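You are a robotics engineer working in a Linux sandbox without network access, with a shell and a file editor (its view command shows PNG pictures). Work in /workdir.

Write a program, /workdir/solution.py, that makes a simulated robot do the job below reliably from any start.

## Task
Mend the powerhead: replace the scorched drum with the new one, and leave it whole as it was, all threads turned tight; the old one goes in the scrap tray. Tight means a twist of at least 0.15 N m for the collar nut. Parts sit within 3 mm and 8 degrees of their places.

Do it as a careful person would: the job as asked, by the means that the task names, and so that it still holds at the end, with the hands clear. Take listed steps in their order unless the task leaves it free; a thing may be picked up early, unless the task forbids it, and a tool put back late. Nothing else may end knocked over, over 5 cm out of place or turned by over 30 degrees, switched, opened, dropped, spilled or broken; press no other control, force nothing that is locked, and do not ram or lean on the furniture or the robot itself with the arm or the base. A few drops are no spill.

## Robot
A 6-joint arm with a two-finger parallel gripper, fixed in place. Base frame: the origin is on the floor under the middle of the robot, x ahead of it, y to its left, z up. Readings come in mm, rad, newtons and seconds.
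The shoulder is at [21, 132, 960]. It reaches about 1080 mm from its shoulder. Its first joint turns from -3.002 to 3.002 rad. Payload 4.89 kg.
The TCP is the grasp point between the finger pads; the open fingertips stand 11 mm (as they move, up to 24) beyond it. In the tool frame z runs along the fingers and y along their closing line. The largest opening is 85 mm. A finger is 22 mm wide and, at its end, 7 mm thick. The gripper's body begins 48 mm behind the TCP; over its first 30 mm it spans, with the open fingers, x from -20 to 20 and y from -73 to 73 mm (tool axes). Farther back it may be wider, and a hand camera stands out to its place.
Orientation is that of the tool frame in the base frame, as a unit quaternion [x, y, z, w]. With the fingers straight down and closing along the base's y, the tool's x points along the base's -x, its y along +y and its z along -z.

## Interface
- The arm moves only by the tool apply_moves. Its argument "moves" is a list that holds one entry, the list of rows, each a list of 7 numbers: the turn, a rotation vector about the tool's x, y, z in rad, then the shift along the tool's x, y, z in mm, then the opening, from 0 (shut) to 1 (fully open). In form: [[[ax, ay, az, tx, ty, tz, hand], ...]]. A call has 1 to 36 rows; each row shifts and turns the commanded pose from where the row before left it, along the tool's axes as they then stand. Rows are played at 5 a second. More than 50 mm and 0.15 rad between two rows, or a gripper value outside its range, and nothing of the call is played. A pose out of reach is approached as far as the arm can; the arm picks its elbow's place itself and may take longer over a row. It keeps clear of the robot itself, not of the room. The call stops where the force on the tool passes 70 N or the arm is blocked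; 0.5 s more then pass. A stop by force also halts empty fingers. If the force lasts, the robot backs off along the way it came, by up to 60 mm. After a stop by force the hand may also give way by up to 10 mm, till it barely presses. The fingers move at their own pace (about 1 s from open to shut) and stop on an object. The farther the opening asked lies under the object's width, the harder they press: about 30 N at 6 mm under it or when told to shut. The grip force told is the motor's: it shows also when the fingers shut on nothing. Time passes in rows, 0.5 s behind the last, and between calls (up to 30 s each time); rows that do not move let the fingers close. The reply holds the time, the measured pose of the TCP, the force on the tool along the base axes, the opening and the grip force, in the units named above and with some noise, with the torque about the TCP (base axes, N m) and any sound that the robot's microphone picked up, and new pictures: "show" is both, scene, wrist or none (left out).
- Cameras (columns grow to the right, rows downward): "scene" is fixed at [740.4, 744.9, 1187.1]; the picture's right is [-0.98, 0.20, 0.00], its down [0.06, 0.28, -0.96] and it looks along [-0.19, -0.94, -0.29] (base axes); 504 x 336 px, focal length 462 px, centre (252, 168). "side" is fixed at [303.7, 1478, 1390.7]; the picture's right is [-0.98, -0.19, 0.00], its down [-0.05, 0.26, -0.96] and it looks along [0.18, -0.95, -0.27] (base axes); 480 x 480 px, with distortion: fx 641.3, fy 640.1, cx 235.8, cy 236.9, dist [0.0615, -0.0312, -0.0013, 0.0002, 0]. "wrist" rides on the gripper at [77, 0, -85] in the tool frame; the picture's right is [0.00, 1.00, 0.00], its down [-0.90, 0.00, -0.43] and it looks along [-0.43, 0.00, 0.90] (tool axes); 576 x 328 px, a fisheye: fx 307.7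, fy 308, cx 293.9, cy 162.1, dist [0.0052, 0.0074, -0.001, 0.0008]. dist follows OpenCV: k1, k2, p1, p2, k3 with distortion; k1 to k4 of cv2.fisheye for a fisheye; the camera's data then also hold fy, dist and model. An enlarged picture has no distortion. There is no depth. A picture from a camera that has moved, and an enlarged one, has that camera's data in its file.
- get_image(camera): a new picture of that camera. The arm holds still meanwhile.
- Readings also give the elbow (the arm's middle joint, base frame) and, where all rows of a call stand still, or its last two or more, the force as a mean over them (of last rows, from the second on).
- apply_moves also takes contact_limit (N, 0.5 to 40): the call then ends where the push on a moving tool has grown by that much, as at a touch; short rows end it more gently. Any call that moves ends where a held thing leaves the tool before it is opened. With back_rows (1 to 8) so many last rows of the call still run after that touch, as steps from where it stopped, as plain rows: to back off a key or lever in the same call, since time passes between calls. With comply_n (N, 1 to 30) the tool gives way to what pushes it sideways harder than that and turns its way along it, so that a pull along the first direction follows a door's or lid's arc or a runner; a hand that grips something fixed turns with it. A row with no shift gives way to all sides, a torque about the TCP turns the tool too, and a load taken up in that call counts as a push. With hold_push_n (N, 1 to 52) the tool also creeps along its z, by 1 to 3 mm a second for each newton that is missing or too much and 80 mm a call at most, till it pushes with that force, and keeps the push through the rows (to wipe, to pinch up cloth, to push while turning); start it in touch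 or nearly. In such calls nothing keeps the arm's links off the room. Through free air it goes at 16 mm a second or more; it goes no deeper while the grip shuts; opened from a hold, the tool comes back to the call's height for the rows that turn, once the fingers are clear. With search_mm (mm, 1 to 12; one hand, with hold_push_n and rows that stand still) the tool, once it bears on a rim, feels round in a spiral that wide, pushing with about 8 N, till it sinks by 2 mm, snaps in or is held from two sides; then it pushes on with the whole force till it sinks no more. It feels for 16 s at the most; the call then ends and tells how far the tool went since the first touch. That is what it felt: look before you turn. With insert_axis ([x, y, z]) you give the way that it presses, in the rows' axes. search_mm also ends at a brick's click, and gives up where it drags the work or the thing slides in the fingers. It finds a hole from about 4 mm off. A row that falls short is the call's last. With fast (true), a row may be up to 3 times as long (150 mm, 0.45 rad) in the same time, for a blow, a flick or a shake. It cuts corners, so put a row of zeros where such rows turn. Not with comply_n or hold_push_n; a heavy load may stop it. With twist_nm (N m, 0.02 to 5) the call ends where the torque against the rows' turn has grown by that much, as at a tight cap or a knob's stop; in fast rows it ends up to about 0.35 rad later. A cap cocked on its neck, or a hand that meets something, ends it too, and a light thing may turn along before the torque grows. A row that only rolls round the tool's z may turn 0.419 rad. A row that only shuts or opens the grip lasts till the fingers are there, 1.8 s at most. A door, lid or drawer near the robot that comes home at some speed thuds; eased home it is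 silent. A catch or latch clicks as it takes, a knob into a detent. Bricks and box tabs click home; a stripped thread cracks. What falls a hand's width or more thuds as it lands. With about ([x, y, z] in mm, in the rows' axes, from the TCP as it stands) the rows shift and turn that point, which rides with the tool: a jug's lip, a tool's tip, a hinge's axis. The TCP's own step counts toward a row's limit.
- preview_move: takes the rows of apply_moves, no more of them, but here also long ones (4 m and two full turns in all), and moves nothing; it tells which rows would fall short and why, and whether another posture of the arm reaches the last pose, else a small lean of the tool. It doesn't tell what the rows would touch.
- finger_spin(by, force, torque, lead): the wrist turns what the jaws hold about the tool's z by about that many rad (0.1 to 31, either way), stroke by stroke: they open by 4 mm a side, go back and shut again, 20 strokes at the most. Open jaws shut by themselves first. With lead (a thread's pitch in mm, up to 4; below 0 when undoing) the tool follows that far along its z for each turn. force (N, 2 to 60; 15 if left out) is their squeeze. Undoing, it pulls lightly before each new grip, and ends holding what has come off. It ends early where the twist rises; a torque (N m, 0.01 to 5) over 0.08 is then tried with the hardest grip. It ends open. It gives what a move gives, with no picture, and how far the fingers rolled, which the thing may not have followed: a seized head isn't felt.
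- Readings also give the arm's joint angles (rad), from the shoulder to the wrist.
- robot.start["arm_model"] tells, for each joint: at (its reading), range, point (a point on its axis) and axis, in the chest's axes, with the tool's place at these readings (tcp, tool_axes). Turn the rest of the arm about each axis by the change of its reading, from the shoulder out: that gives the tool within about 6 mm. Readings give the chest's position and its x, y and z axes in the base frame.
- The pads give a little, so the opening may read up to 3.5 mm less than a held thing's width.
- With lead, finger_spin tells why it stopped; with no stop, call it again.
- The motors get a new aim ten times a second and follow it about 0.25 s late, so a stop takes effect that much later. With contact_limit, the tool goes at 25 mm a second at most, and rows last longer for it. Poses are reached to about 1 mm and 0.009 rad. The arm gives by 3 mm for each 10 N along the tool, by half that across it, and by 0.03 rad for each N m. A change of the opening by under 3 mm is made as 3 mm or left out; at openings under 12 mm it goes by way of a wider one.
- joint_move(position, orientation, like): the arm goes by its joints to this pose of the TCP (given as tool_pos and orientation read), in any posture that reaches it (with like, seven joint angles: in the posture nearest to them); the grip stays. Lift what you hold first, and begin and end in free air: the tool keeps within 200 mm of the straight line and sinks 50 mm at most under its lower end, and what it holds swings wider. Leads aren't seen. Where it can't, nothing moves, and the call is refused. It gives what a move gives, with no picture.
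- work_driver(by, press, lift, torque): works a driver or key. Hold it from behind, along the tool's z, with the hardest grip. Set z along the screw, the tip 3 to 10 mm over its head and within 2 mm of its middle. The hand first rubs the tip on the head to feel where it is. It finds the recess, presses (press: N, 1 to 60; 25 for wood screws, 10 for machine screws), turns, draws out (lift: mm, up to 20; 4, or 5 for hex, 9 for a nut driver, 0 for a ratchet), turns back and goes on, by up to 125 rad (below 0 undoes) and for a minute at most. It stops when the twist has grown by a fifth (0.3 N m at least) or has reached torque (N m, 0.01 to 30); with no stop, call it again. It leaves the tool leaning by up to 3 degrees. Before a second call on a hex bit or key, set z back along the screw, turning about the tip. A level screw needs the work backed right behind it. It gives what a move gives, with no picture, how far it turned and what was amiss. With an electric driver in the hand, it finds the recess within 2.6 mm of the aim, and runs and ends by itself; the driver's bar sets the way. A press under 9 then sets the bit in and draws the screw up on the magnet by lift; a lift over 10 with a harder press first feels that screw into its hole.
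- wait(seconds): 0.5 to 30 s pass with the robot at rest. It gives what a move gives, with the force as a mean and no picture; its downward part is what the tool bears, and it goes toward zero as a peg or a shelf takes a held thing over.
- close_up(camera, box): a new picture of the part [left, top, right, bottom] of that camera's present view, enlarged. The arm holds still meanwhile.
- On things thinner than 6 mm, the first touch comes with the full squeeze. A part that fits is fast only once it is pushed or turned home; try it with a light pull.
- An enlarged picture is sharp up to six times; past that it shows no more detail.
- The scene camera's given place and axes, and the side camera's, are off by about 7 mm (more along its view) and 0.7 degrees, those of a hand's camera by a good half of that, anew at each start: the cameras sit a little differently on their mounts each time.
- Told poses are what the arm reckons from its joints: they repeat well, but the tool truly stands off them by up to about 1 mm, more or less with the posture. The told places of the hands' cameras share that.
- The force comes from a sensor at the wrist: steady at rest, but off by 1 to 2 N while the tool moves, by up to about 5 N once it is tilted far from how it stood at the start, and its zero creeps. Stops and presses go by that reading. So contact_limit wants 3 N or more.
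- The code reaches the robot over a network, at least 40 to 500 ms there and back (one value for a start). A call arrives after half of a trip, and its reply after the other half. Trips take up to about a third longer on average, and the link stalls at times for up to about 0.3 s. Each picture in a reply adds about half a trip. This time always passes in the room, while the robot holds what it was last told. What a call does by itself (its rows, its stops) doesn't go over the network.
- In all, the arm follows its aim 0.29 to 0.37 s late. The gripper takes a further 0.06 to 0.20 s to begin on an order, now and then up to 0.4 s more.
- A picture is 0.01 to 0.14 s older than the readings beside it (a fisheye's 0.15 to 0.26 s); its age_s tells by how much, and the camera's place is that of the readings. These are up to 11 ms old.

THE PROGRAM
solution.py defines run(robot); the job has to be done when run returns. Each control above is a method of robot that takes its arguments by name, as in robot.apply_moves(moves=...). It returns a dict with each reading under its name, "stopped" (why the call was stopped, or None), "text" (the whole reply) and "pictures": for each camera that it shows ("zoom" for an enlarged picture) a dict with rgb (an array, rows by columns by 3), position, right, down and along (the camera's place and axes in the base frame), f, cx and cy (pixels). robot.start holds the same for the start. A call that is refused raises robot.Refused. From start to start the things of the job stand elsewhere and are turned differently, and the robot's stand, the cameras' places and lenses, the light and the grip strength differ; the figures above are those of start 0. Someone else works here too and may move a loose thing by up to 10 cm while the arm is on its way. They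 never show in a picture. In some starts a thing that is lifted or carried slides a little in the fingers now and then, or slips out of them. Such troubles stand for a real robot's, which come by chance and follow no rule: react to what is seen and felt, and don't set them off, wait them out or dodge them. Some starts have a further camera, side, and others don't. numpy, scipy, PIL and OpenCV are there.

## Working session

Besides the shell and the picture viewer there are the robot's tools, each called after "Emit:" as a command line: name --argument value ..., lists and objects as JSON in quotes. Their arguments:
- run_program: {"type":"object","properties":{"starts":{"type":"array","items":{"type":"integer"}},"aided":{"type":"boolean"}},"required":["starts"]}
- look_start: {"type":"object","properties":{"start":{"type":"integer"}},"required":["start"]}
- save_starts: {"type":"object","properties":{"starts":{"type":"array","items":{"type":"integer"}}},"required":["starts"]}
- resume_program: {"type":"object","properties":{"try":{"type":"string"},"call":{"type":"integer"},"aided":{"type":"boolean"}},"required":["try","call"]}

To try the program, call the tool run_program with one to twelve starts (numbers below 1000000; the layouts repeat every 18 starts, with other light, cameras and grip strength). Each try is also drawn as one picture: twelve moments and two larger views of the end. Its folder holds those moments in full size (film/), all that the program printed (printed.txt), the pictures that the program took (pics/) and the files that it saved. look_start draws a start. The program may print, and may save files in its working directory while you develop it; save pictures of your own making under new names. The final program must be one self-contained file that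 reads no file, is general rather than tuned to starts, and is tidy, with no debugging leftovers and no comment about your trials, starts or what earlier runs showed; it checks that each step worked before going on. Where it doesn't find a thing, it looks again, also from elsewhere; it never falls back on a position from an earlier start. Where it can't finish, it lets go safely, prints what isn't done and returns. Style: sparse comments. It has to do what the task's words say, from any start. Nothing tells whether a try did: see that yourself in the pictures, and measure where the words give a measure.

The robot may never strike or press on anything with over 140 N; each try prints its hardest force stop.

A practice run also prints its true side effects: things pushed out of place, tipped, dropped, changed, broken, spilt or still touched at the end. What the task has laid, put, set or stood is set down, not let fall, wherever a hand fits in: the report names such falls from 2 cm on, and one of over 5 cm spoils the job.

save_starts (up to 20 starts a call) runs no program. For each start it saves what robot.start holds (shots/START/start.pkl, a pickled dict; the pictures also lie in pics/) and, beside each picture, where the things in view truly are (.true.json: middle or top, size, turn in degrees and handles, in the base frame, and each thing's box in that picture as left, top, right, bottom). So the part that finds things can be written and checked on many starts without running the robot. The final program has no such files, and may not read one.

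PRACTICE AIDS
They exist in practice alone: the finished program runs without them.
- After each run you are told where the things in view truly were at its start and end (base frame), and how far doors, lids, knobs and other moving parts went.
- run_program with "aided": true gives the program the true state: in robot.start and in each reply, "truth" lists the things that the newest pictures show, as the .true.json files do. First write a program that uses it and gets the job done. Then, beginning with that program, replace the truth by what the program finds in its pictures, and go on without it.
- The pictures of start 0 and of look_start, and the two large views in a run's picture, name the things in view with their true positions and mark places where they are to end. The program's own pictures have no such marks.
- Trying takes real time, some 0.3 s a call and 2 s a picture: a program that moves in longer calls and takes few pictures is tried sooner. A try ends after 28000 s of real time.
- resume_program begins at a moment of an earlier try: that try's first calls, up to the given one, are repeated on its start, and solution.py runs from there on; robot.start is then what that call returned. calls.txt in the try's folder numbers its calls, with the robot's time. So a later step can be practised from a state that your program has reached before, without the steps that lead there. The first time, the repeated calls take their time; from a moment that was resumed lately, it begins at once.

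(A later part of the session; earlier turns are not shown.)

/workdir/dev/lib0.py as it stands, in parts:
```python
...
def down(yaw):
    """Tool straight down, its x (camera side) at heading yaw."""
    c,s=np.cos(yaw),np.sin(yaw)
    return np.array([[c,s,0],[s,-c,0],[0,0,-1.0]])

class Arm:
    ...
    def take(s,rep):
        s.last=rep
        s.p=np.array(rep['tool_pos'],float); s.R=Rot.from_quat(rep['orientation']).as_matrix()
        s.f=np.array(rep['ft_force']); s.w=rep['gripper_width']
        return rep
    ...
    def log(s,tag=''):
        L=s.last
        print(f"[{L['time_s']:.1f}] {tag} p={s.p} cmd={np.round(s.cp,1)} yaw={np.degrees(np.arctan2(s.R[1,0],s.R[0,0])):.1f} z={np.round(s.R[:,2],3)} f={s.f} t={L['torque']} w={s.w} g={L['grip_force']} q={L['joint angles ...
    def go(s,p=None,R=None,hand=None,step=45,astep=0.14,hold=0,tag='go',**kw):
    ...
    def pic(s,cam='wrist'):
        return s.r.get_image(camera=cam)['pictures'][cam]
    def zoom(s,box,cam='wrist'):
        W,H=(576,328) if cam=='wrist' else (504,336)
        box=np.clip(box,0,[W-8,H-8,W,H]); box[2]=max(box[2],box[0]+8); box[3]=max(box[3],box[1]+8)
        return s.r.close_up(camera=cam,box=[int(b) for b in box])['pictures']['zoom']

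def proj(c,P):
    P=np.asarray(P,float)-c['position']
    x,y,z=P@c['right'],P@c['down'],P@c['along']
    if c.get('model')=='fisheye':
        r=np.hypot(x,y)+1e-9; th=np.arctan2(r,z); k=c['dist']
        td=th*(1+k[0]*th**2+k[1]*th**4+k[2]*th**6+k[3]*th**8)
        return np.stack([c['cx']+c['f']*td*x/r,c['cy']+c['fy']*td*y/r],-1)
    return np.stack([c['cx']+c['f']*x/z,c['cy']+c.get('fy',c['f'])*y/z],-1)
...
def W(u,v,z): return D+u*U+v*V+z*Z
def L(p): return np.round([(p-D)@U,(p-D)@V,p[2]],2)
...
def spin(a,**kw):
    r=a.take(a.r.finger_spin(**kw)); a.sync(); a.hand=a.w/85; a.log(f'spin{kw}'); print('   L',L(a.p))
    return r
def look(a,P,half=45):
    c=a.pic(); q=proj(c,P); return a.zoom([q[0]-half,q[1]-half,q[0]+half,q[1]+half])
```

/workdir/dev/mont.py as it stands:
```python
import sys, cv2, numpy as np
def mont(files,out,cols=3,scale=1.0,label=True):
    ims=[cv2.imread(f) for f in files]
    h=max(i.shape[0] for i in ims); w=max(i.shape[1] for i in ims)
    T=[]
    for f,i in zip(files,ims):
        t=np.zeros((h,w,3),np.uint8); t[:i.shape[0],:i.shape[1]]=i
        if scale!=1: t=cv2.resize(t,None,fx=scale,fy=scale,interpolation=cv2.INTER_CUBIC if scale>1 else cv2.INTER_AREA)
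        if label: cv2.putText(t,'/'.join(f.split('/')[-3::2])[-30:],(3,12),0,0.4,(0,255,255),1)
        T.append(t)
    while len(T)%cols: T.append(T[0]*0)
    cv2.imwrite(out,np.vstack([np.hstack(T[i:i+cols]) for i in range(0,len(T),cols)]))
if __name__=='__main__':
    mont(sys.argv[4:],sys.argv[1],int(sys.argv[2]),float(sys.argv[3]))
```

```bash
cd /workdir; cut -c1-200 runs/005_start5/printed.txt | head -20; cat runs/005_start5/calls.txt | cut -c1-200| tail -8; python3 dev/mont.py dev/a.png 2 0.8 runs/005_start5/pics/*zoom.png
```

```text
[2.2] go p=[ 498.8 -456.6 1050.3] cmd=[ 498.5 -456.2 1050. ] yaw=134.9 z=[ 0.003  0.003 -1.   ] f=[0.1 0.3 0.4] t=[-0.07, 0.01, 0.0] w=85.2 g=0.1 q=[-1.021, 0.319, 0.0, 1.435, 1.752, 1.567, -0.234] st
[5.9] go p=[ 340.  -679.4  781.1] cmd=[ 339.4 -678.9  780. ] yaw=135.0 z=[ 0.005  0.002 -1.   ] f=[0.  0.7 0.7] t=[-0.1, -0.01, 0.0] w=85.2 g=0.0 q=[-1.365, 0.805, 0.0, 1.398, 2.201, 1.566, -0.579] st
[9.1] go p=[ 339.8 -679.1  765.6] cmd=[ 339.4 -678.9  765. ] yaw=135.0 z=[ 0.001  0.002 -1.   ] f=[-0.1  0.2  0.4] t=[-0.04, -0.03, 0.0] w=0.0 g=22.6 q=[-1.363, 0.826, 0.0, 1.405, 2.231, 1.569, -0.578
[13.0] touch0 p=[ 339.6 -679.2  753.7] cmd=[ 339.4 -678.9  735. ] yaw=135.0 z=[ 0.001  0.002 -1.   ] f=[ 0.2 -0.2  0.6] t=[-0.01, 0.01, 0.02] w=0.0 g=23.2 q=[-1.363, 0.843, 0.0, 1.407, 2.251, 1.569, -
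[14.2] go p=[ 339.6 -679.3  765.3] cmd=[ 339.4 -678.9  765. ] yaw=135.0 z=[ 0.001  0.002 -1.   ] f=[ 0.1  0.1 -0.5] t=[-0.04, 0.0, -0.01] w=0.0 g=22.8 q=[-1.365, 0.827, 0.0, 1.405, 2.232, 1.569, -0.57
[16.8] go p=[ 338.9 -679.   765.1] cmd=[ 339.4 -678.9  765. ] yaw=135.0 z=[ 0.001  0.002 -1.   ] f=[ 0.4  0.5 -0.6] t=[-0.09, 0.04, -0.01] w=19.9 g=0.1 q=[-1.365, 0.826, 0.0, 1.407, 2.232, 1.569, -0.5
[20.6] touch20 p=[ 339.  -679.2  754.1] cmd=[ 339.4 -678.9  735. ] yaw=135.0 z=[ 0.  0. -1.] f=[-0.1 -0.1  0.9] t=[0.01, -0.03, 0.0] w=19.9 g=0.1 q=[-1.365, 0.843, 0.0, 1.408, 2.251, 1.569, -0.579] st
[21.8] go p=[ 339.9 -678.5  764.7] cmd=[ 339.4 -678.9  765. ] yaw=135.0 z=[ 0.  0. -1.] f=[ 0.   0.4 -0.2] t=[-0.05, 0.01, -0.01] w=19.9 g=0.1 q=[-1.363, 0.826, 0.0, 1.408, 2.234, 1.569, -0.578] stop=
[24.4] go p=[ 339.9 -678.5  764.7] cmd=[ 339.4 -678.9  765. ] yaw=135.0 z=[ 0.001  0.002 -1.   ] f=[-0.4  0.5 -0.5] t=[-0.08, -0.05, -0.02] w=40.0 g=0.0 q=[-1.363, 0.826, 0.0, 1.408, 2.234, 1.569, -0.
[28.4] touch40 p=[ 339.6 -678.5  752.4] cmd=[ 339.4 -678.9  735. ] yaw=135.0 z=[ 0.  0. -1.] f=[0.5 0.3 0.8] t=[-0.06, 0.05, 0.02] w=40.0 g=0.0 q=[-1.363, 0.845, 0.0, 1.41, 2.255, 1.571, -0.578] stop=
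[29.6] go p=[ 339.5 -679.4  764.7] cmd=[ 339.4 -678.9  765. ] yaw=135.0 z=[ 0.001  0.002 -1.   ] f=[-0.1  0.3  0. ] t=[-0.06, -0.02, -0.01] w=40.0 g=0.1 q=[-1.365, 0.827, 0.0, 1.405, 2.232, 1.569, -0.
[32.4] go p=[ 339.5 -679.5  764.8] cmd=[ 339.4 -678.9  765. ] yaw=135.0 z=[ 0.001  0.002 -1.   ] f=[0.  0.1 0.1] t=[-0.01, -0.01, -0.01] w=70.0 g=0.1 q=[-1.365, 0.827, 0.0, 1.403, 2.232, 1.569, -0.579
[37.9] touch70 p=[ 339.3 -679.6  746. ] cmd=[ 339.4 -678.9  735. ] yaw=135.0 z=[ 0.003  0.003 -1.   ] f=[0.2 0.1 1.2] t=[0.02, -0.05, 0.0] w=70.0 g=0.7 q=[-1.365, 0.857, 0.0, 1.407, 2.262, 1.567, -0.5
[39.1] go p=[ 339.3 -678.4  764.4] cmd=[ 339.4 -678.9  765. ] yaw=135.0 z=[ 0.002 -0.001 -1.   ] f=[ 0.3  0.5 -0.2] t=[-0.07, 0.03, -0.01] w=70.0 g=0.1 q=[-1.365, 0.826, 0.0, 1.408, 2.236, 1.569, -0.5
[41.8] go p=[ 339.3 -678.5  764.6] cmd=[ 339.4 -678.9  765. ] yaw=135.0 z=[ 0.001  0.002 -1.   ] f=[ 0.2  0.2 -0.3] t=[-0.04, 0.01, -0.01] w=84.8 g=0.1 q=[-1.365, 0.826, 0.0, 1.408, 2.234, 1.569, -0.5
[48.1] touch85 p=[ 339.4 -678.9  740.9] cmd=[ 339.4 -678.9  735. ] yaw=135.0 z=[ 0.003  0.003 -1.   ] f=[0.6 0.5 1. ] t=[-0.03, 0.02, 0.0] w=85.2 g=0.2 q=[-1.365, 0.862, 0.0, 1.41, 2.272, 1.567, -0.57
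[49.3] go p=[ 340.4 -678.5  764.4] cmd=[ 339.4 -678.9  765. ] yaw=135.0 z=[ 0.001  0.002 -1.   ] f=[-0.1  0.  -0.5] t=[0.0, -0.01, -0.01] w=84.8 g=0.1 q=[-1.363, 0.827, 0.0, 1.407, 2.234, 1.569, -0.57
[51.1] go p=[ 340.4 -677.8  929.4] cmd=[ 339.4 -678.9  930. ] yaw=135.0 z=[ 0.002 -0.001 -1.   ] f=[0.4 0.4 0.2] t=[-0.07, 0.05, -0.01] w=31.9 g=0.1 q=[-1.363, 0.634, 0.0, 1.279, 1.913, 1.569, -0.578]
[53.2] go p=[ 496.  -543.4  928.8] cmd=[ 495.  -544.6  930. ] yaw=135.0 z=[ 0.001 -0.003 -1.   ] f=[0.  0.3 0.1] t=[-0.06, -0.03, 0.0] w=31.9 g=0.2 q=[-1.087, 0.55, 0.0, 1.419, 1.97, 1.573, -0.302] st
[56.2] go p=[ 496.1 -543.3  877.5] cmd=[ 495.  -544.6  879. ] yaw=135.0 z=[ 0.002 -0.001 -1.   ] f=[0.  0.8 0.6] t=[-0.11, 0.0, 0.01] w=31.9 g=0.1 q=[-1.089, 0.602, 0.0, 1.477, 2.08, 1.569, -0.304] st
18 51.1 s apply_moves
19 53.2 s apply_moves
20 56.2 s apply_moves
21 56.6 s get_image
22 57.1 s close_up
23 123.8 s finger_spin
24 124.1 s get_image
25 124.6 s close_up
```

View /workdir/dev/a.png

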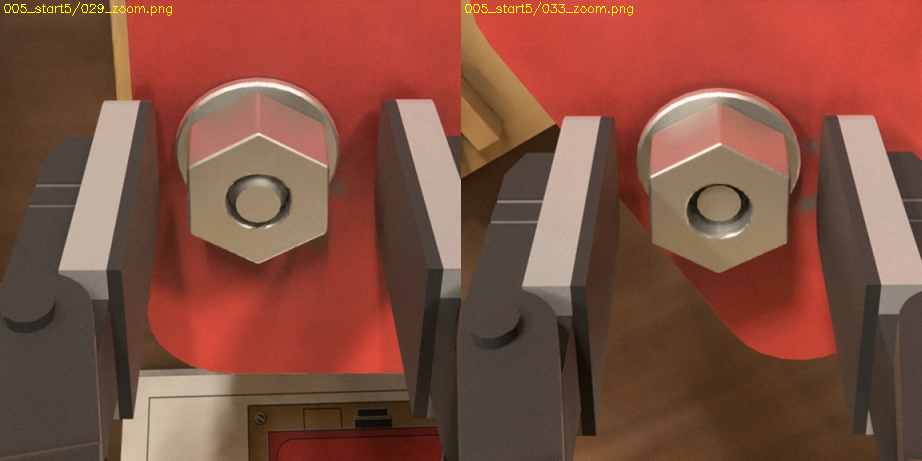

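```bash
cd /workdir; python3 - <<'E'
s=open('dev/lib0.py').read()
s=s.replace("""cmd={np.round(s.cp,1)}""","""L={globals()['L'](s.p)} cmd={globals()['L'](s.cp)}""").replace(""" q={L['joint angles']} stop={L['stopped']}",""",""" stop={(L['stopped'] or '')[:70]}",""").replace("""'stopped','arm_model')})""","""'stopped','arm_model') and not k.startswith(('joints allow','stopped in'))})""").replace(" p={s.p} L="," L=").replace("; print('   L',L(a.p))","")
open('dev/lib0.py','w').write(s)
E
cat > dev/e3.py <<'E'
def run(robot):
    a=Arm(robot)
    r=spin(a,by=-31,force=30,torque=1.0,lead=-1.25)
    print(r['text'])
    look(a,W(125,0,865),70)
    if a.w>24:
        r=spin(a,by=-31,force=30,torque=1.0,lead=-1.25)
        print(r['text'])
        look(a,W(125,0,865),70)
E
cat dev/lib0.py dev/e3.py > solution.py
```

```text
(no output)
```

Emit:
resume_program --try "005_start5" --call 23 --aided true

```text
start 5: the program ran to its end; ended at 256 s after 6 calls; force stops 0; side effects: clutch side nut1 is still touched; picture: runs/006_start5/film.png
truly, at the start (base frame, mm): new drum middle [793.0, -188.0, 734.0], turned 53.0 degrees; rim sprocket middle [583.0, -456.0, 829.0], turned -135.0 degrees; clutch cover middle [551.0, -489.0, 846.0], turned -135.0 degrees; collar nut middle [529.0, -511.0, 859.0], turned -135.0 degrees; collar nut middle [495.0, -544.0, 859.0], turned -135.0 degrees; scorched drum middle [583.0, -456.0, 821.0], turned -135.0 degrees; scrap tray top [806.0, -361.0, 724.0], turned -135.0 degrees; clutch parts board middle [375.0, -643.0, 729.0], turned -135.0 degrees
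truly, at the end (base frame, mm): new drum middle [793.0, -188.0, 734.0], turned 53.0 degrees; rim sprocket middle [583.0, -456.0, 829.0], turned -135.0 degrees; clutch cover middle [551.0, -489.0, 846.0], turned -135.0 degrees; collar nut middle [529.0, -511.0, 859.0], turned -135.0 degrees; collar nut middle [495.0, -544.0, 871.0], turned 1.0 degrees; scorched drum middle [583.0, -456.0, 821.0], turned -135.0 degrees; scrap tray top [806.0, -361.0, 724.0], turned -135.0 degrees; clutch parts board middle [375.0, -643.0, 729.0], turned -135.0 degrees; clutch leaflet middle [807.0, -620.0, 853.0], turned -133.0 degrees; scrap tray middle [806.0, -361.0, 734.0], turned -135.0 degrees
[193.3] spin{'by': -31, 'force': 30, 'torque': 1.0, 'lead': -1.25} L=[ 1.2502e+02 -1.4000e-01  8.8460e+02] cmd=[ 1.2502e+02 -1.4000e-01  8.8460e+02] yaw=-88.4 z=[ 0.009 -0.014 -1.   ] f=[0.  0.2 0.1] t=[-0.03, -0.02, 0.0] w=29.2 g=0.0 stop= {'mean force': [-0.06, 0.12, -0.06], 'fingers rolled': -15.533, 'strokes': 6}
time_s: 193.3
tool_pos: [494.9, -544.5, 884.6]
orientation: [0.717, -0.697, 0.008, 0.002]
ft_force: [0.0, 0.2, 0.1]
mean force: [-0.06, 0.12, -0.06]
torque: [-0.03, -0.02, 0.0]
gripper_width: 29.2
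grip_force: 0.0
joint angles: [-1.091, 0.588, 0.0, 1.484, 2.089, 1.569, -2.691]
elbow: [175.0, -205.9, 1312.9]
chest position: [0.2, 0.0, 959.8]
chest axes: [[1.0, 0.0, 0.0], [0.0, 1.0, 0.0], [0.0, 0.0, 1.0]]
fingers rolled: -15.533
strokes: 6
[254.8] spin{'by': -31, 'force': 30, 'torque': 1.0, 'lead': -1.25} L=[ 1.2417e+02 -8.5000e-01  8.9270e+02] cmd=[ 1.2417e+02 -8.5000e-01  8.9270e+02] yaw=-88.4 z=[ 0.016 -0.007 -1.   ] f=[ 0.6  0.7 -0.6] t=[-0.09, 0.08, -0.02] w=18.8 g=29.8 stop=it has come off its thread and is still held {'fingers rolled': -12.566, 'strokes': 5}
time_s: 254.8
tool_pos: [495.0, -543.4, 892.7]
orientation: [0.717, -0.697, 0.008, -0.003]
ft_force: [0.6, 0.7, -0.6]
torque: [-0.09, 0.08, -0.02]
gripper_width: 18.8
grip_force: 29.8
joint angles: [-1.093, 0.579, 0.0, 1.477, 2.068, 1.56, -2.691]
elbow: [173.0, -203.1, 1316.0]
chest position: [0.2, 0.0, 959.8]
chest axes: [[1.0, 0.0, 0.0], [0.0, 1.0, 0.0], [0.0, 0.0, 1.0]]
fingers rolled: -12.566
strokes: 5
stopped: it has come off its thread and is still held
```

```bash
cd /workdir; tail -8 runs/006_start5/calls.txt; cat >> dev/lib0.py <<'E'
np.set_printoptions(suppress=True,precision=3,linewidth=200)
def settle(a,p=None,R=None,n=4,tol=0.25,quiet=False):
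    p=a.cp.copy() if p is None else np.array(p,float); R=a.cR.copy() if R is None else R
    for i in range(n):
        e=p-a.p; rv=Rot.from_matrix(a.R.T@R).as_rotvec()
        if np.linalg.norm(e)<tol and np.linalg.norm(rv)<0.003: break
        a.take(a.r.apply_moves(moves=[[[*map(float,rv),*map(float,a.R.T@e),float(a.hand)]]]))
        if not quiet: print('   settle',a.R.T@e,rv,'->',a.R.T@(p-a.p),Rot.from_matrix(a.R.T@R).as_rotvec())
    a.cp,a.cR=p,R
E
cat > dev/e4.py <<'E'
def run(robot):
    a=Arm(robot); a.hand=0
    a.go(a.cp+[0,0,35],step=10)
    a.go(R=down(np.radians(200)));a.go(R=down(yawV))
    settle(a,W(125,0,930),down(yawV),n=6,tol=0.05)
    a.zoom([294-60,180,294+60,300])
    a.go(W(330,-30,930)); a.go(W(330,-30,770)); settle(a,n=6,tol=0.05)
    a.go(W(330,-30,745),step=2,contact_limit=4)
    a.go(hand=32/85,hold=2)
    a.go(W(330,-30,930)); a.go(W(77,0,930)); a.go(W(77,0,879),step=15); settle(a)
    for i in range(6):
        r=spin(a,by=-31,force=30,torque=1.0,lead=-1.25)
        if r['stopped']: break
    a.hand=0
    a.go(a.cp+[0,0,35],step=10)
E
cat dev/lib0.py dev/e4.py > solution.py
```

```text
22 57.1 s close_up
23 123.8 s finger_spin
24 193.3 s finger_spin
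25 193.6 s get_image
26 194.1 s close_up
27 254.8 s finger_spin
28 255.2 s get_image
29 255.7 s close_up
```

Emit:
resume_program --try "006_start5" --call 27 --aided true

```text
start 5: the program ran to its end; ended at 491 s after 31 calls; force stops 0; side effects: clutch side nut0 is still touched; picture: runs/007_start5/film.png
truly, at the start (base frame, mm): new drum middle [793.0, -188.0, 734.0], turned 53.0 degrees; rim sprocket middle [583.0, -456.0, 829.0], turned -135.0 degrees; clutch cover middle [551.0, -489.0, 846.0], turned -135.0 degrees; collar nut middle [529.0, -511.0, 859.0], turned -135.0 degrees; collar nut middle [495.0, -544.0, 859.0], turned -135.0 degrees; scorched drum middle [583.0, -456.0, 821.0], turned -135.0 degrees; scrap tray top [806.0, -361.0, 724.0], turned -135.0 degrees; clutch parts board middle [375.0, -643.0, 729.0], turned -135.0 degrees
truly, at the end (base frame, mm): new drum middle [793.0, -188.0, 734.0], turned 53.0 degrees; rim sprocket middle [583.0, -456.0, 829.0], turned -135.0 degrees; clutch cover middle [551.0, -489.0, 846.0], turned -135.0 degrees; collar nut middle [529.0, -511.0, 906.0], turned 4.0 degrees; collar nut middle [329.0, -668.0, 736.0], turned -135.0 degrees; scorched drum middle [583.0, -456.0, 821.0], turned -135.0 degrees; scrap tray top [806.0, -361.0, 724.0], turned -135.0 degrees; clutch parts board middle [375.0, -643.0, 729.0], turned -135.0 degrees; clutch leaflet middle [807.0, -620.0, 853.0], turned -133.0 degrees; scrap tray middle [806.0, -361.0, 734.0], turned -135.0 degrees
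1 -0.098] [ 0.001  0.002 -0.003]
   settle [-1.255  0.07  -0.098] [ 0.001  0.002 -0.003] -> [ 0.44   0.504 -0.1  ] [0.001 0.002 0.006]
   settle [ 0.444  0.5   -0.1  ] [0.001 0.002 0.006] -> [-0.55  -0.769 -0.5  ] [ 0.001  0.002 -0.003]
[283.3] go L=[329.51 -30.26 761.8 ] cmd=[330. -30. 745.] yaw=134.8 z=[ 0.003 -0.003 -1.   ] f=[0.1 0.1 1.1] t=[-0.08, -0.02, 0.01] w=18.8 g=29.7 stop=stopped in row 7: the force on the tool changed by as much as was aske {}
[285.2] go L=[329.51 -30.26 761.9 ] cmd=[329.51 -30.26 761.8 ] yaw=134.8 z=[ 0.002 -0.001 -1.   ] f=[0.3 0.3 0.6] t=[-0.05, 0.02, 0.01] w=31.9 g=0.0 stop= {'mean force': [0.16, 0.33, 0.7]}
[286.9] go L=[329.79 -28.71 930.2 ] cmd=[330. -30. 930.] yaw=134.8 z=[ 0.    -0.004 -1.   ] f=[ 0.1  0.1 -0.7] t=[-0.02, 0.0, -0.02] w=31.9 g=0.0 stop= {}
[289.3] go L=[ 76.3    2.19 929.3 ] cmd=[ 77.   0. 930.] yaw=134.7 z=[-0.002 -0.004 -1.   ] f=[ 0.4  0.  -0.4] t=[-0.02, 0.02, 0.0] w=31.9 g=0.0 stop= {}
[291.1] go L=[ 76.65   1.7  878.6 ] cmd=[ 77.   0. 879.] yaw=134.8 z=[ 0.002 -0.001 -1.   ] f=[0.2 0.4 0.7] t=[-0.08, 0.0, 0.02] w=31.9 g=0.1 stop= {}
   settle [ 1.694 -0.355 -0.407] [ 0.001 -0.003 -0.   ] -> [-0.71  -0.065 -0.497] [0. 0. 0.]
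   settle [-0.708 -0.064 -0.499] [0. 0. 0.] -> [0.637 0.002 0.399] [ 0.001 -0.003 -0.   ]
   settle [0.638 0.002 0.397] [ 0.001 -0.003 -0.   ] -> [0.003 0.499 0.3  ] [0. 0. 0.]
   settle [0.003 0.499 0.3  ] [0. 0. 0.] -> [-0.852 -0.347 -0.596] [0. 0. 0.]
[364.1] spin{'by': -31, 'force': 30, 'torque': 1.0, 'lead': -1.25} L=[ 76.93  -0.57 882.  ] cmd=[ 76.93  -0.57 882.  ] yaw=-85.5 z=[ 0.015  0.01  -1.   ] f=[-0.2  0.4  0.3] t=[-0.05, -0.03, -0.01] w=29.2 g=0.2 stop= {'mean force': [-0.11, 0.38, 0.17], 'fingers rolled': -15.01, 'strokes': 6}
[428.3] spin{'by': -31, 'force': 30, 'torque': 1.0, 'lead': -1.25} L=[ 76.65  -0.14 884.8 ] cmd=[ 76.65  -0.14 884.8 ] yaw=-85.8 z=[-0.002  0.01  -1.   ] f=[ 0.9  0.2 -0.3] t=[-0.04, 0.13, 0.0] w=29.2 g=0.2 stop= {'mean force': [0.97, 0.34, -0.22], 'fingers rolled': -12.566, 'strokes': 5}
[489.4] spin{'by': -31, 'force': 30, 'torque': 1.0, 'lead': -1.25} L=[ 76.93   0.   892.  ] cmd=[ 76.93   0.   892.  ] yaw=-85.7 z=[-0.011  0.002 -1.   ] f=[ 0.5  0.4 -0.7] t=[-0.06, 0.07, 0.0] w=18.8 g=29.8 stop=it has come off its thread and is still held {'fingers rolled': -12.566, 'strokes': 5}
[491.2] go L=[ 77.15  -0.07 926.8 ] cmd=[ 76.93   0.   927.  ] yaw=-85.7 z=[-0.011  0.002 -1.   ] f=[ 0.1  0.4 -0.6] t=[-0.05, 0.0, 0.0] w=18.8 g=29.8 stop= {}
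```

```bash
cd /workdir; head -22 runs/007_start5/printed.txt; tail -3 runs/007_start5/calls.txt; python3 dev/mont.py dev/a.png 1 0.8 $(ls runs/007_start5/pics/*zoom.png | tail -1)
```

```text
[256.6] go L=[124.03  -0.85 927.8 ] cmd=[124.1   -0.78 927.9 ] yaw=-88.4 z=[ 0.016 -0.007 -1.   ] f=[ 0.1  0.6 -0.7] t=[-0.09, -0.01, -0.02] w=18.8 g=29.9 stop= {}
[259.4] go L=[124.24  -0.49 928.1 ] cmd=[124.1   -0.78 927.9 ] yaw=-159.9 z=[-0.004  0.001 -1.   ] f=[ 0.2  0.1 -0.5] t=[-0.02, 0.02, -0.01] w=18.8 g=29.7 stop= {}
[262.2] go L=[124.31  -0.71 927.7 ] cmd=[124.1   -0.78 927.9 ] yaw=135.2 z=[-0.001  0.003 -1.   ] f=[ 0.5  0.7 -0.3] t=[-0.1, 0.06, 0.0] w=18.8 g=29.2 stop= {}
   settle [-0.713 -0.706 -2.293] [ 0.001 -0.003  0.004] -> [-0.211  0.091  0.4  ] [-0.008  0.001 -0.005]
   settle [-0.211  0.083  0.401] [-0.008  0.001 -0.005] -> [-0.14  -0.127  0.199] [0.008 0.003 0.003]
   settle [-0.141 -0.126  0.199] [0.008 0.003 0.003] -> [-0.141 -0.126  0.099] [ 0.001 -0.003  0.004]
   settle [-0.142 -0.124  0.101] [ 0.001 -0.003  0.004] -> [ 0.14  -0.128 -0.5  ] [-0.006  0.002 -0.005]
   settle [ 0.142 -0.124 -0.5  ] [-0.006  0.002 -0.005] -> [ 0.141 -0.126  0.   ] [ 0.003 -0.003 -0.005]
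   settle [ 0.142 -0.124  0.   ] [ 0.003 -0.003 -0.005] -> [ 0.212 -0.053  0.001] [ 0.003 -0.003  0.004]
[272.1] go L=[330.08 -29.13 929.9 ] cmd=[330. -30. 930.] yaw=135.3 z=[ 0.003 -0.003 -1.   ] f=[ 0.7  0.6 -0.1] t=[-0.09, 0.11, 0.0] w=18.8 g=29.9 stop= {}
[273.9] go L=[330.64 -28.71 769.7 ] cmd=[330. -30. 770.] yaw=135.3 z=[ 0.003 -0.003 -1.   ] f=[0.5 0.3 0.1] t=[-0.05, 0.05, 0.03] w=18.8 g=29.9 stop= {}
   settle [ 1.294  0.641 -0.291] [-0.     0.004  0.006] -> [-0.267 -0.772  0.293] [ 0.007 -0.003 -0.003]
   settle [-0.261 -0.771  0.304] [ 0.007 -0.003 -0.003] -> [0.442 0.221 0.001] [-0.007 -0.006  0.006]
   settle [ 0.444  0.217 -0.001] [-0.007 -0.006  0.006] -> [ 0.302  0.077 -0.1  ] [ 0.001  0.002 -0.003]
   settle [ 0.302  0.077 -0.1  ] [ 0.001  0.002 -0.003] -> [-1.254  0.081 -0.098] [ 0.001  0.002 -0.003]
   settle [-1.255  0.07  -0.098] [ 0.001  0.002 -0.003] -> [ 0.44   0.504 -0.1  ] [0.001 0.002 0.006]
   settle [ 0.444  0.5   -0.1  ] [0.001 0.002 0.006] -> [-0.55  -0.769 -0.5  ] [ 0.001  0.002 -0.003]
[283.3] go L=[329.51 -30.26 761.8 ] cmd=[330. -30. 745.] yaw=134.8 z=[ 0.003 -0.003 -1.   ] f=[0.1 0.1 1.1] t=[-0.08, -0.02, 0.01] w=18.8 g=29.7 stop=stopped in row 7: the force on the tool changed by as much as was aske {}
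[285.2] go L=[329.51 -30.26 761.9 ] cmd=[329.51 -30.26 761.8 ] yaw=134.8 z=[ 0.002 -0.001 -1.   ] f=[0.3 0.3 0.6] t=[-0.05, 0.02, 0.01] w=31.9 g=0.0 stop= {'mean force': [0.16, 0.33, 0.7]}
[286.9] go L=[329.79 -28.71 930.2 ] cmd=[330. -30. 930.] yaw=134.8 z=[ 0.    -0.004 -1.   ] f=[ 0.1  0.1 -0.7] t=[-0.02, 0.0, -0.02] w=31.9 g=0.0 stop= {}
[289.3] go L=[ 76.3    2.19 929.3 ] cmd=[ 77.   0. 930.] yaw=134.7 z=[-0.002 -0.004 -1.   ] f=[ 0.4  0.  -0.4] t=[-0.02, 0.02, 0.0] w=31.9 g=0.0 stop= {}
[291.1] go L=[ 76.65   1.7  878.6 ] cmd=[ 77.   0. 879.] yaw=134.8 z=[ 0.002 -0.001 -1.   ] f=[0.2 0.4 0.7] t=[-0.08, 0.0, 0.02] w=31.9 g=0.1 stop= {}
56 428.3 s finger_spin
57 489.4 s finger_spin
58 491.2 s apply_moves
```

View /workdir/dev/a.png

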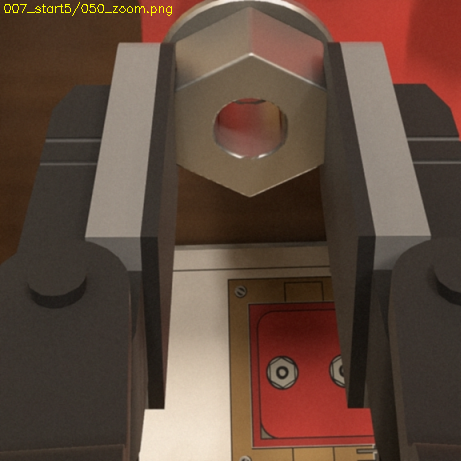

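```bash
cd /workdir; cat > dev/tools.py <<'E'
import numpy as np, cv2, json, glob, sys
exec(open('/workdir/dev/lib0.py').read())
def load(f):
    if not f.endswith('.png'): f=glob.glob(f+'*.png')[0]
    c=json.load(open(f[:-4]+'.json'))
    for k in ('position','right','down','along','dist'):
        if k in c: c[k]=np.array(c[k],float)
    c['rgb']=cv2.imread(f)[...,::-1].copy(); return c
def ortho(c,u0,u1,v0,v1,z,s=4,grid=10):
    uu,vv=np.meshgrid(np.arange(u0,u1,1/s),np.arange(v1,v0,-1/s))
    P=D+uu[...,None]*U+vv[...,None]*V+z*Z
    q=proj(c,P).astype(np.float32)-0.5
    im=cv2.remap(c['rgb'],q[...,0],q[...,1],cv2.INTER_CUBIC)[...,::-1].copy()
    if grid:
        for u in range(int(np.ceil(u0/grid))*grid,int(u1),grid):
            x=int((u-u0)*s); cv2.putText(im,str(u),(x-8,10),0,0.33,(0,255,255),1)
            for v in range(int(np.ceil(v0/grid))*grid,int(v1),grid):
                y=int((v1-v)*s); cv2.drawMarker(im,(x,y),(0,255,0),cv2.MARKER_CROSS,4)
        for v in range(int(np.ceil(v0/grid))*grid,int(v1),grid):
            cv2.putText(im,str(v),(0,int((v1-v)*s)+4),0,0.33,(0,255,255),1)
    return im
E
python3 - <<'E'
import sys; sys.path.insert(0,'/workdir/dev')
from tools import *
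c=load('runs/004_start5/pics/016_'); a=ortho(c,-70,160,-60,60,852,4)
c=load('runs/004_start5/pics/017_'); b=ortho(c,-70,45,-30,30,866,4)
c=load('runs/004_start5/pics/024_'); d=ortho(c,180,410,-80,50,730,4)
b=np.hstack([b,ortho(load('runs/004_start5/pics/018_'),45,160,-30,30,865,4)])
cv2.imwrite('dev/a.png',np.vstack([a,b,d]))
E
```

```text
(no output)
```

View /workdir/dev/a.png

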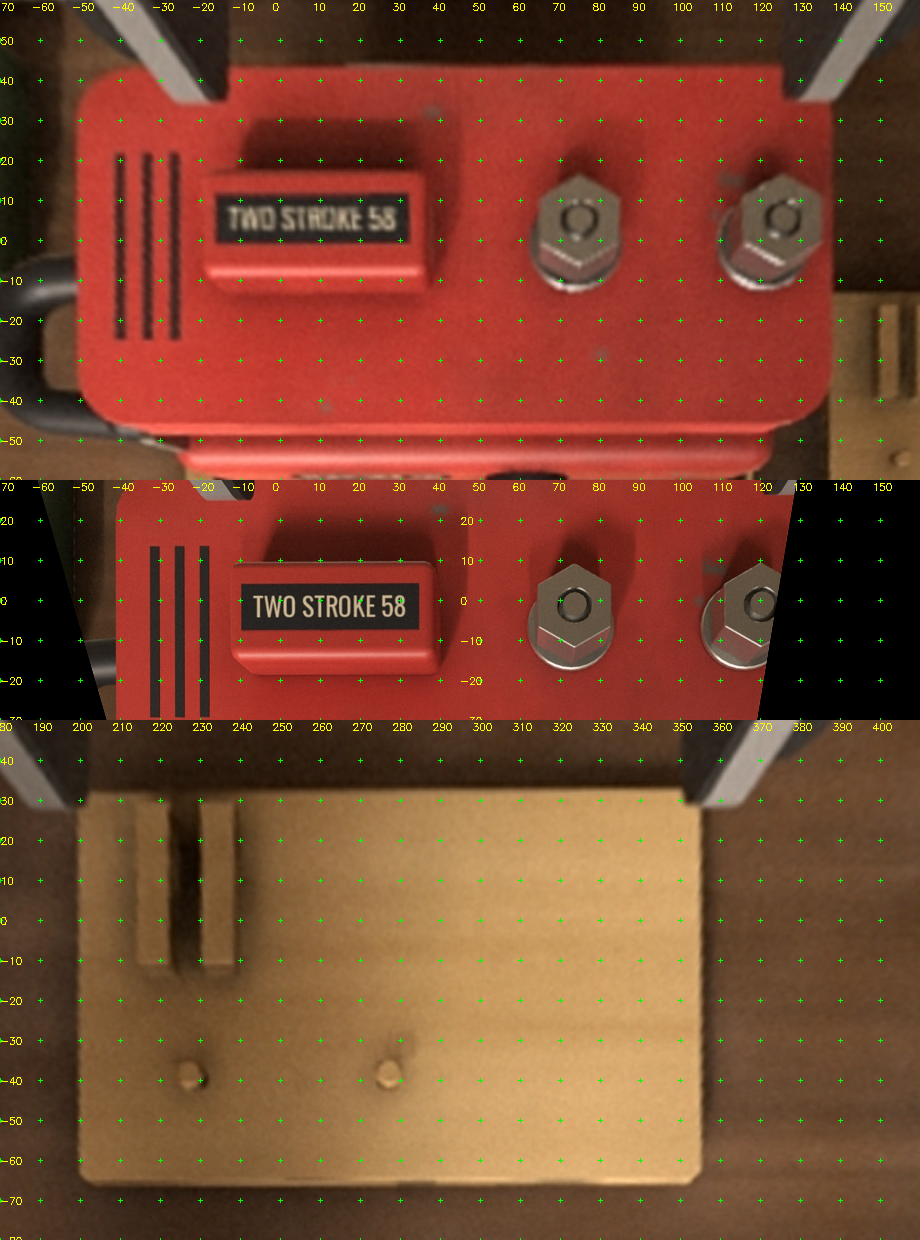

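```bash
cd /workdir; cat > dev/e5.py <<'E'
def run(robot):
    a=Arm(robot); a.hand=0
    a.go(R=down(np.radians(200)));a.go(R=down(yawV))
    a.go(W(330,15,930)); a.go(W(330,15,770))
    a.go(W(330,15,745),step=3,contact_limit=4)
    a.go(hand=32/85,hold=2)
    a.go(W(330,15,930)); Rc=down(np.radians(225))
    a.go(W(28,0,930),Rc,hand=40/85); a.go(W(28,0,878),step=15); settle(a,n=2,quiet=True)
    a.go(hold=3,tag='pre')
    a.go(hand=0,hold=2)
    a.pic()
    a.go(W(28,0,900),step=3,hold=3,contact_limit=15)
    a.go(W(28,0,950),step=15,hold=3)
    a.pic()
    c=a.pic('scene'); q=proj(c,W(46,0,880)); a.zoom([q[0]-60,q[1]-40,q[0]+60,q[1]+40],'scene')
    a.go(W(480,0,950)); a.go(W(480,0,790))
    a.go(W(480,0,740),step=3,contact_limit=4)
    a.pic()
    a.go(hand=40/85,hold=2)
    a.pic()
    a.go(W(480,0,850)); a.pic()
    a.go(W(480,0,950)); a.go(W(20,0,950),down(yawV),hand=1); a.go(W(20,0,890))
    c=a.pic(); look(a,W(0,0,835),70)
    c=a.pic('scene'); q=proj(c,W(0,0,825)); a.zoom([q[0]-30,q[1]-20,q[0]+30,q[1]+20],'scene')
    R=down(yawV)@Rot.from_rotvec([0,-0.7,0]).as_matrix()
    a.go(W(0,-60,900),R); a.go(W(0,-45,865),R);  look(a,W(0,0,835),50)
    print(a.r.apply_moves(moves=[[[0,0,0,0,0,0,1]]],show='both')['truth'])
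E
cat dev/lib0.py dev/e5.py > solution.py
```

```text
(no output)
```

Emit:
resume_program --try "007_start5" --call 58 --aided true

```text
start 5: the program ran to its end; ended at 555 s after 40 calls; force stops 0; side effects: none; picture: runs/008_start5/film.png
truly, at the start (base frame, mm): new drum middle [793.0, -188.0, 734.0], turned 53.0 degrees; rim sprocket middle [583.0, -456.0, 829.0], turned -135.0 degrees; clutch cover middle [551.0, -489.0, 846.0], turned -135.0 degrees; collar nut middle [529.0, -511.0, 859.0], turned -135.0 degrees; collar nut middle [495.0, -544.0, 859.0], turned -135.0 degrees; scorched drum middle [583.0, -456.0, 821.0], turned -135.0 degrees; scrap tray top [806.0, -361.0, 724.0], turned -135.0 degrees; clutch parts board middle [375.0, -643.0, 729.0], turned -135.0 degrees
truly, at the end (base frame, mm): new drum middle [793.0, -188.0, 734.0], turned 53.0 degrees; rim sprocket middle [583.0, -456.0, 829.0], turned -135.0 degrees; cup washer middle [583.0, -456.0, 838.0], turned -135.0 degrees; clutch cover middle [230.0, -809.0, 740.0], turned -135.0 degrees; retaining collar middle [583.0, -456.0, 842.0], turned -135.0 degrees; collar nut middle [362.0, -702.0, 736.0], turned -135.0 degrees; collar nut middle [329.0, -668.0, 736.0], turned -135.0 degrees; scorched drum middle [583.0, -456.0, 821.0], turned -135.0 degrees; scrap tray top [806.0, -361.0, 724.0], turned -135.0 degrees; scrap tray middle [806.0, -361.0, 734.0], turned -135.0 degrees; clutch parts board middle [375.0, -643.0, 729.0], turned -135.0 degrees; clutch leaflet middle [807.0, -620.0, 853.0], turned -133.0 degrees
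5, 0.08, 0.0] w=40.4 g=0.0 stop= {}
[541.6] go L=[479.49   0.07 949.4 ] cmd=[480.   0. 950.] yaw=-135.0 z=[-0.004 -0.002 -1.   ] f=[ 0.3  0.3 -0.8] t=[-0.05, 0.03, 0.0] w=40.4 g=0.1 stop= {}
[545.0] go L=[ 19.66   0.   950.8 ] cmd=[ 20.  -0. 950.] yaw=135.0 z=[ 0.002 -0.001 -1.   ] f=[-0.3  0.1 -0.2] t=[-0.03, -0.06, 0.01] w=84.8 g=0.0 stop= {}
[546.4] go L=[ 19.8    0.71 890.9 ] cmd=[ 20.  -0. 890.] yaw=134.9 z=[ 0.003  0.001 -1.   ] f=[ 0.8  0.8 -0.1] t=[-0.13, 0.11, 0.04] w=84.8 g=0.0 stop= {}
[551.0] go L=[  0.14 -59.82 900.5 ] cmd=[  0. -60. 900.] yaw=134.9 z=[ 0.457 -0.454 -0.765] f=[-0.3  1.9  0.3] t=[-0.19, -0.03, -0.09] w=84.8 g=0.0 stop= {}
[552.1] go L=[ -0.28 -45.25 865.7 ] cmd=[  0. -45. 865.] yaw=134.8 z=[ 0.454 -0.454 -0.767] f=[-0.6  1.6  0.4] t=[-0.17, -0.03, -0.06] w=84.8 g=0.1 stop= {}
[{'name': 'new drum', 'centre': [793.0, -188.0, 734.0], 'size': [68.0, 68.0, 28.0], 'yaw': 53.0, 'tilt': 0, 'foot_top_z': [720.0, 747.0]}, {'name': 'rim sprocket', 'centre': [583.0, -456.0, 829.0], 'size': [36.0, 36.0, 9.0], 'yaw': -135.0, 'tilt': 0, 'foot_top_z': [824.0, 833.0]}, {'name': 'cup washer', 'centre': [583.0, -456.0, 838.0], 'size': [30.0, 30.0, 6.0], 'yaw': -135.0, 'tilt': 0, 'foot_top_z': [835.0, 841.0]}, {'name': 'clutch cover', 'centre': [230.0, -809.0, 740.0], 'size': [194.0, 92.0, 40.0], 'yaw': -135.0, 'tilt': 0, 'foot_top_z': [720.0, 760.0]}, {'name': 'retaining collar', 'centre': [583.0, -456.0, 842.0], 'size': [18.0, 18.0, 11.0], 'yaw': -135.0, 'tilt': 0, 'foot_top_z': [837.0, 848.0]}, {'name': 'collar nut', 'centre': [362.0, -702.0, 736.0], 'size': [24.0, 24.0, 13.0], 'yaw': -135.0, 'tilt': 0, 'foot_top_z': [730.0, 743.0]}, {'name': 'collar nut', 'centre': [329.0, -668.0, 736.0], 'size': [24.0, 24.0, 13.0], 'yaw': -135.0, 'tilt': 0, 'foot_top_z': [730.0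, 743.0]}, {'name': 'scorched drum', 'centre': [583.0, -456.0, 821.0], 'size': [68.0, 68.0, 28.0], 'yaw': -135.0, 'tilt': 0, 'foot_top_z': [807.0, 834.0]}, {'name': 'scrap tray', 'top': [806.0, -361.0, 724.0], 'size': [120.0, 100.0], 'yaw': -135.0}, {'name': 'scrap tray', 'centre': [806.0, -361.0, 734.0], 'size': [130.0, 110.0, 28.0], 'yaw': -135.0, 'tilt': 0, 'foot_top_z': [720.0, 748.0]}, {'name': 'clutch parts board', 'centre': [375.0, -643.0, 729.0], 'size': [160.0, 100.0, 18.0], 'yaw': -135.0, 'tilt': 0, 'foot_top_z': [720.0, 738.0]}, {'name': 'clutch leaflet', 'centre': [807.0, -620.0, 853.0], 'size': [420.0, 193.0, 265.0], 'yaw': -133.0, 'tilt': 0, 'foot_top_z': [720.0, 985.0]}]
```

```bash
cd /workdir; head -24 runs/008_start5/printed.txt | cut -c1-230; ls runs/008_start5/pics/*.png | tr '\n' ' '
```

```text
[495.1] go L=[ 77.99  -0.21 927.3 ] cmd=[ 77.57  -1.06 927.4 ] yaw=-159.6 z=[-0.001  0.004 -1.   ] f=[ 0.4  0.9 -0.1] t=[-0.13, 0.05, 0.0] w=18.8 g=29.7 stop= {}
[497.9] go L=[ 77.71  -0.35 927.2 ] cmd=[ 77.57  -1.06 927.4 ] yaw=135.1 z=[ 0.002 -0.001 -1.   ] f=[0.7 0.7 0.3] t=[-0.1, 0.09, 0.01] w=18.8 g=30.0 stop= {}
[500.3] go L=[330.78  16.83 929.6 ] cmd=[330.  15. 930.] yaw=135.1 z=[ 0.003  0.003 -1.   ] f=[ 0.6  0.2 -0.2] t=[-0.04, 0.09, 0.01] w=18.8 g=29.6 stop= {}
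[502.1] go L=[330.15  16.62 769.7 ] cmd=[330.  15. 770.] yaw=135.1 z=[ 0.002 -0.001 -1.   ] f=[0.4 0.1 0.2] t=[-0.03, 0.05, 0.02] w=18.8 g=30.2 stop= {}
[504.5] go L=[330.15  17.18 757.4 ] cmd=[330.  15. 745.] yaw=135.1 z=[ 0.002 -0.001 -1.   ] f=[0.3 0.7 0.8] t=[-0.11, 0.03, 0.03] w=18.8 g=29.5 stop=stopped in row 7: the force on the tool changed by as much as was aske {}
[506.5] go L=[330.08  17.11 757.4 ] cmd=[330.15  17.18 757.4 ] yaw=135.1 z=[ 0.002 -0.001 -1.   ] f=[0.3 0.8 0.5] t=[-0.12, 0.03, 0.04] w=32.4 g=0.0 stop= {'mean force': [0.23, 0.8, 0.63]}
[508.3] go L=[329.58  14.92 930.4 ] cmd=[330.  15. 930.] yaw=135.1 z=[ 0.002 -0.001 -1.   ] f=[ 0.4  0.9 -0.4] t=[-0.13, 0.05, 0.0] w=32.4 g=0.1 stop= {}
[511.7] go L=[ 27.72  -1.13 930.3 ] cmd=[ 28.  -0. 930.] yaw=-135.0 z=[-0.006 -0.002 -1.   ] f=[-0.1  0.2  0.3] t=[-0.04, -0.04, 0.0] w=40.4 g=0.0 stop= {}
[513.5] go L=[ 27.86  -0.99 878.5 ] cmd=[ 28.  -0. 878.] yaw=-135.0 z=[-0.004  0.    -1.   ] f=[0.3 0.4 0.7] t=[-0.06, 0.05, 0.03] w=40.4 g=0.1 stop= {}
[517.8] pre L=[ 28.     0.42 878.6 ] cmd=[ 28.  -0. 878.] yaw=-135.0 z=[-0.004 -0.002 -1.   ] f=[ 0.   1.1 -0.1] t=[-0.17, 0.01, 0.02] w=40.4 g=0.1 stop= {'mean force': [0.07, 1.11, -0.05]}
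[519.8] go L=[ 28.     0.42 878.7 ] cmd=[ 28.  -0. 878.] yaw=-135.0 z=[-0.004  0.    -1.   ] f=[0.2 0.9 0. ] t=[-0.14, 0.05, 0.02] w=25.9 g=30.0 stop= {'mean force': [0.12, 1.07, 0.12]}
[523.6] go L=[ 27.86   0.14 900.7 ] cmd=[ 28.  -0. 900.] yaw=-135.0 z=[-0.004 -0.002 -1.   ] f=[ 0.   0.6 -2.5] t=[-0.08, -0.01, 0.0] w=25.9 g=29.1 stop= {'mean force': [-0.04, 0.61, -2.4]}
[526.0] go L=[ 28.    -0.14 950.7 ] cmd=[ 28.  -0. 950.] yaw=-135.0 z=[-0.004 -0.002 -1.   ] f=[ 0.4  0.3 -2.6] t=[-0.03, 0.04, 0.0] w=25.9 g=29.9 stop= {'mean force': [0.17, 0.48, -2.3]}
[530.7] go L=[480.48  -0.07 950.4 ] cmd=[480.   0. 950.] yaw=-135.0 z=[-0.002  0.004 -1.   ] f=[ 0.5  0.7 -2.2] t=[-0.09, 0.06, 0.02] w=25.9 g=29.6 stop= {}
[532.5] go L=[480.27  -0.   791.  ] cmd=[480.   0. 790.] yaw=-135.0 z=[-0.003  0.003 -1.   ] f=[ 0.7  0.8 -1.9] t=[-0.11, 0.09, 0.02] w=25.9 g=30.1 stop= {}
[535.2] go L=[480.76  -0.49 773.  ] cmd=[480.   0. 740.] yaw=-135.0 z=[-0.004  0.    -1.   ] f=[ 0.4  0.3 -1.3] t=[-0.07, 0.08, 0.03] w=25.9 g=29.1 stop=stopped in row 9: the force on the tool changed by as much as was aske {}
[537.5] go L=[480.83  -0.42 772.9 ] cmd=[480.76  -0.49 773.  ] yaw=-135.0 z=[-0.004  0.    -1.   ] f=[0.4 0.8 0.3] t=[-0.11, 0.06, 0.04] w=40.4 g=0.0 stop= {'mean force': [0.47, 0.65, 0.18]}
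[539.5] go L=[479.49  -0.07 849.  ] cmd=[480.   0. 850.] yaw=-135.0 z=[-0.004 -0.002 -1.   ] f=[ 0.5  1.  -0.9] t=[-0.15, 0.08, 0.0] w=40.4 g=0.0 stop= {}
[541.6] go L=[479.49   0.07 949.4 ] cmd=[480.   0. 950.] yaw=-135.0 z=[-0.004 -0.002 -1.   ] f=[ 0.3  0.3 -0.8] t=[-0.05, 0.03, 0.0] w=40.4 g=0.1 stop= {}
[545.0] go L=[ 19.66   0.   950.8 ] cmd=[ 20.  -0. 950.] yaw=135.0 z=[ 0.002 -0.001 -1.   ] f=[-0.3  0.1 -0.2] t=[-0.03, -0.06, 0.01] w=84.8 g=0.0 stop= {}
[546.4] go L=[ 19.8    0.71 890.9 ] cmd=[ 20.  -0. 890.] yaw=134.9 z=[ 0.003  0.001 -1.   ] f=[ 0.8  0.8 -0.1] t=[-0.13, 0.11, 0.04] w=84.8 g=0.0 stop= {}
[551.0] go L=[  0.14 -59.82 900.5 ] cmd=[  0. -60. 900.] yaw=134.9 z=[ 0.457 -0.454 -0.765] f=[-0.3  1.9  0.3] t=[-0.19, -0.03, -0.09] w=84.8 g=0.0 stop= {}
[552.1] go L=[ -0.28 -45.25 865.7 ] cmd=[  0. -45. 865.] yaw=134.8 z=[ 0.454 -0.454 -0.767] f=[-0.6  1.6  0.4] t=[-0.17, -0.03, -0.06] w=84.8 g=0.1 stop= {}
[{'name': 'new drum', 'centre': [793.0, -188.0, 734.0], 'size': [68.0, 68.0, 28.0], 'yaw': 53.0, 'tilt': 0, 'foot_top_z': [720.0, 747.0]}, {'name': 'rim sprocket', 'centre': [583.0, -456.0, 829.0], 'size': [36.0, 36.0, 9.0], 'yaw'
runs/008_start5/pics/091_wrist.png runs/008_start5/pics/094_wrist.png runs/008_start5/pics/095_scene.png runs/008_start5/pics/096_zoom.png runs/008_start5/pics/100_wrist.png runs/008_start5/pics/102_wrist.png runs/008_start5/pics/104_wrist.png runs/008_start5/pics/108_wrist.png runs/008_start5/pics/109_wrist.png runs/008_start5/pics/110_zoom.png runs/008_start5/pics/111_scene.png runs/008_start5/pics/112_zoom.png runs/008_start5/pics/115_wrist.png runs/008_start5/pics/116_zoom.png runs/008_start5/pics/117_scene.png runs/008_start5/pics/117_wrist.png 
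```

```bash
cd /workdir; P=runs/008_start5/pics; python3 dev/mont.py dev/a.png 2 0.9 $P/094_wrist.png $P/096_zoom.png $P/108_wrist.png $P/112_zoom.png; python3 dev/mont.py dev/b.png 2 1 $P/110_zoom.png $P/116_zoom.png
```

```text
(no output)
```

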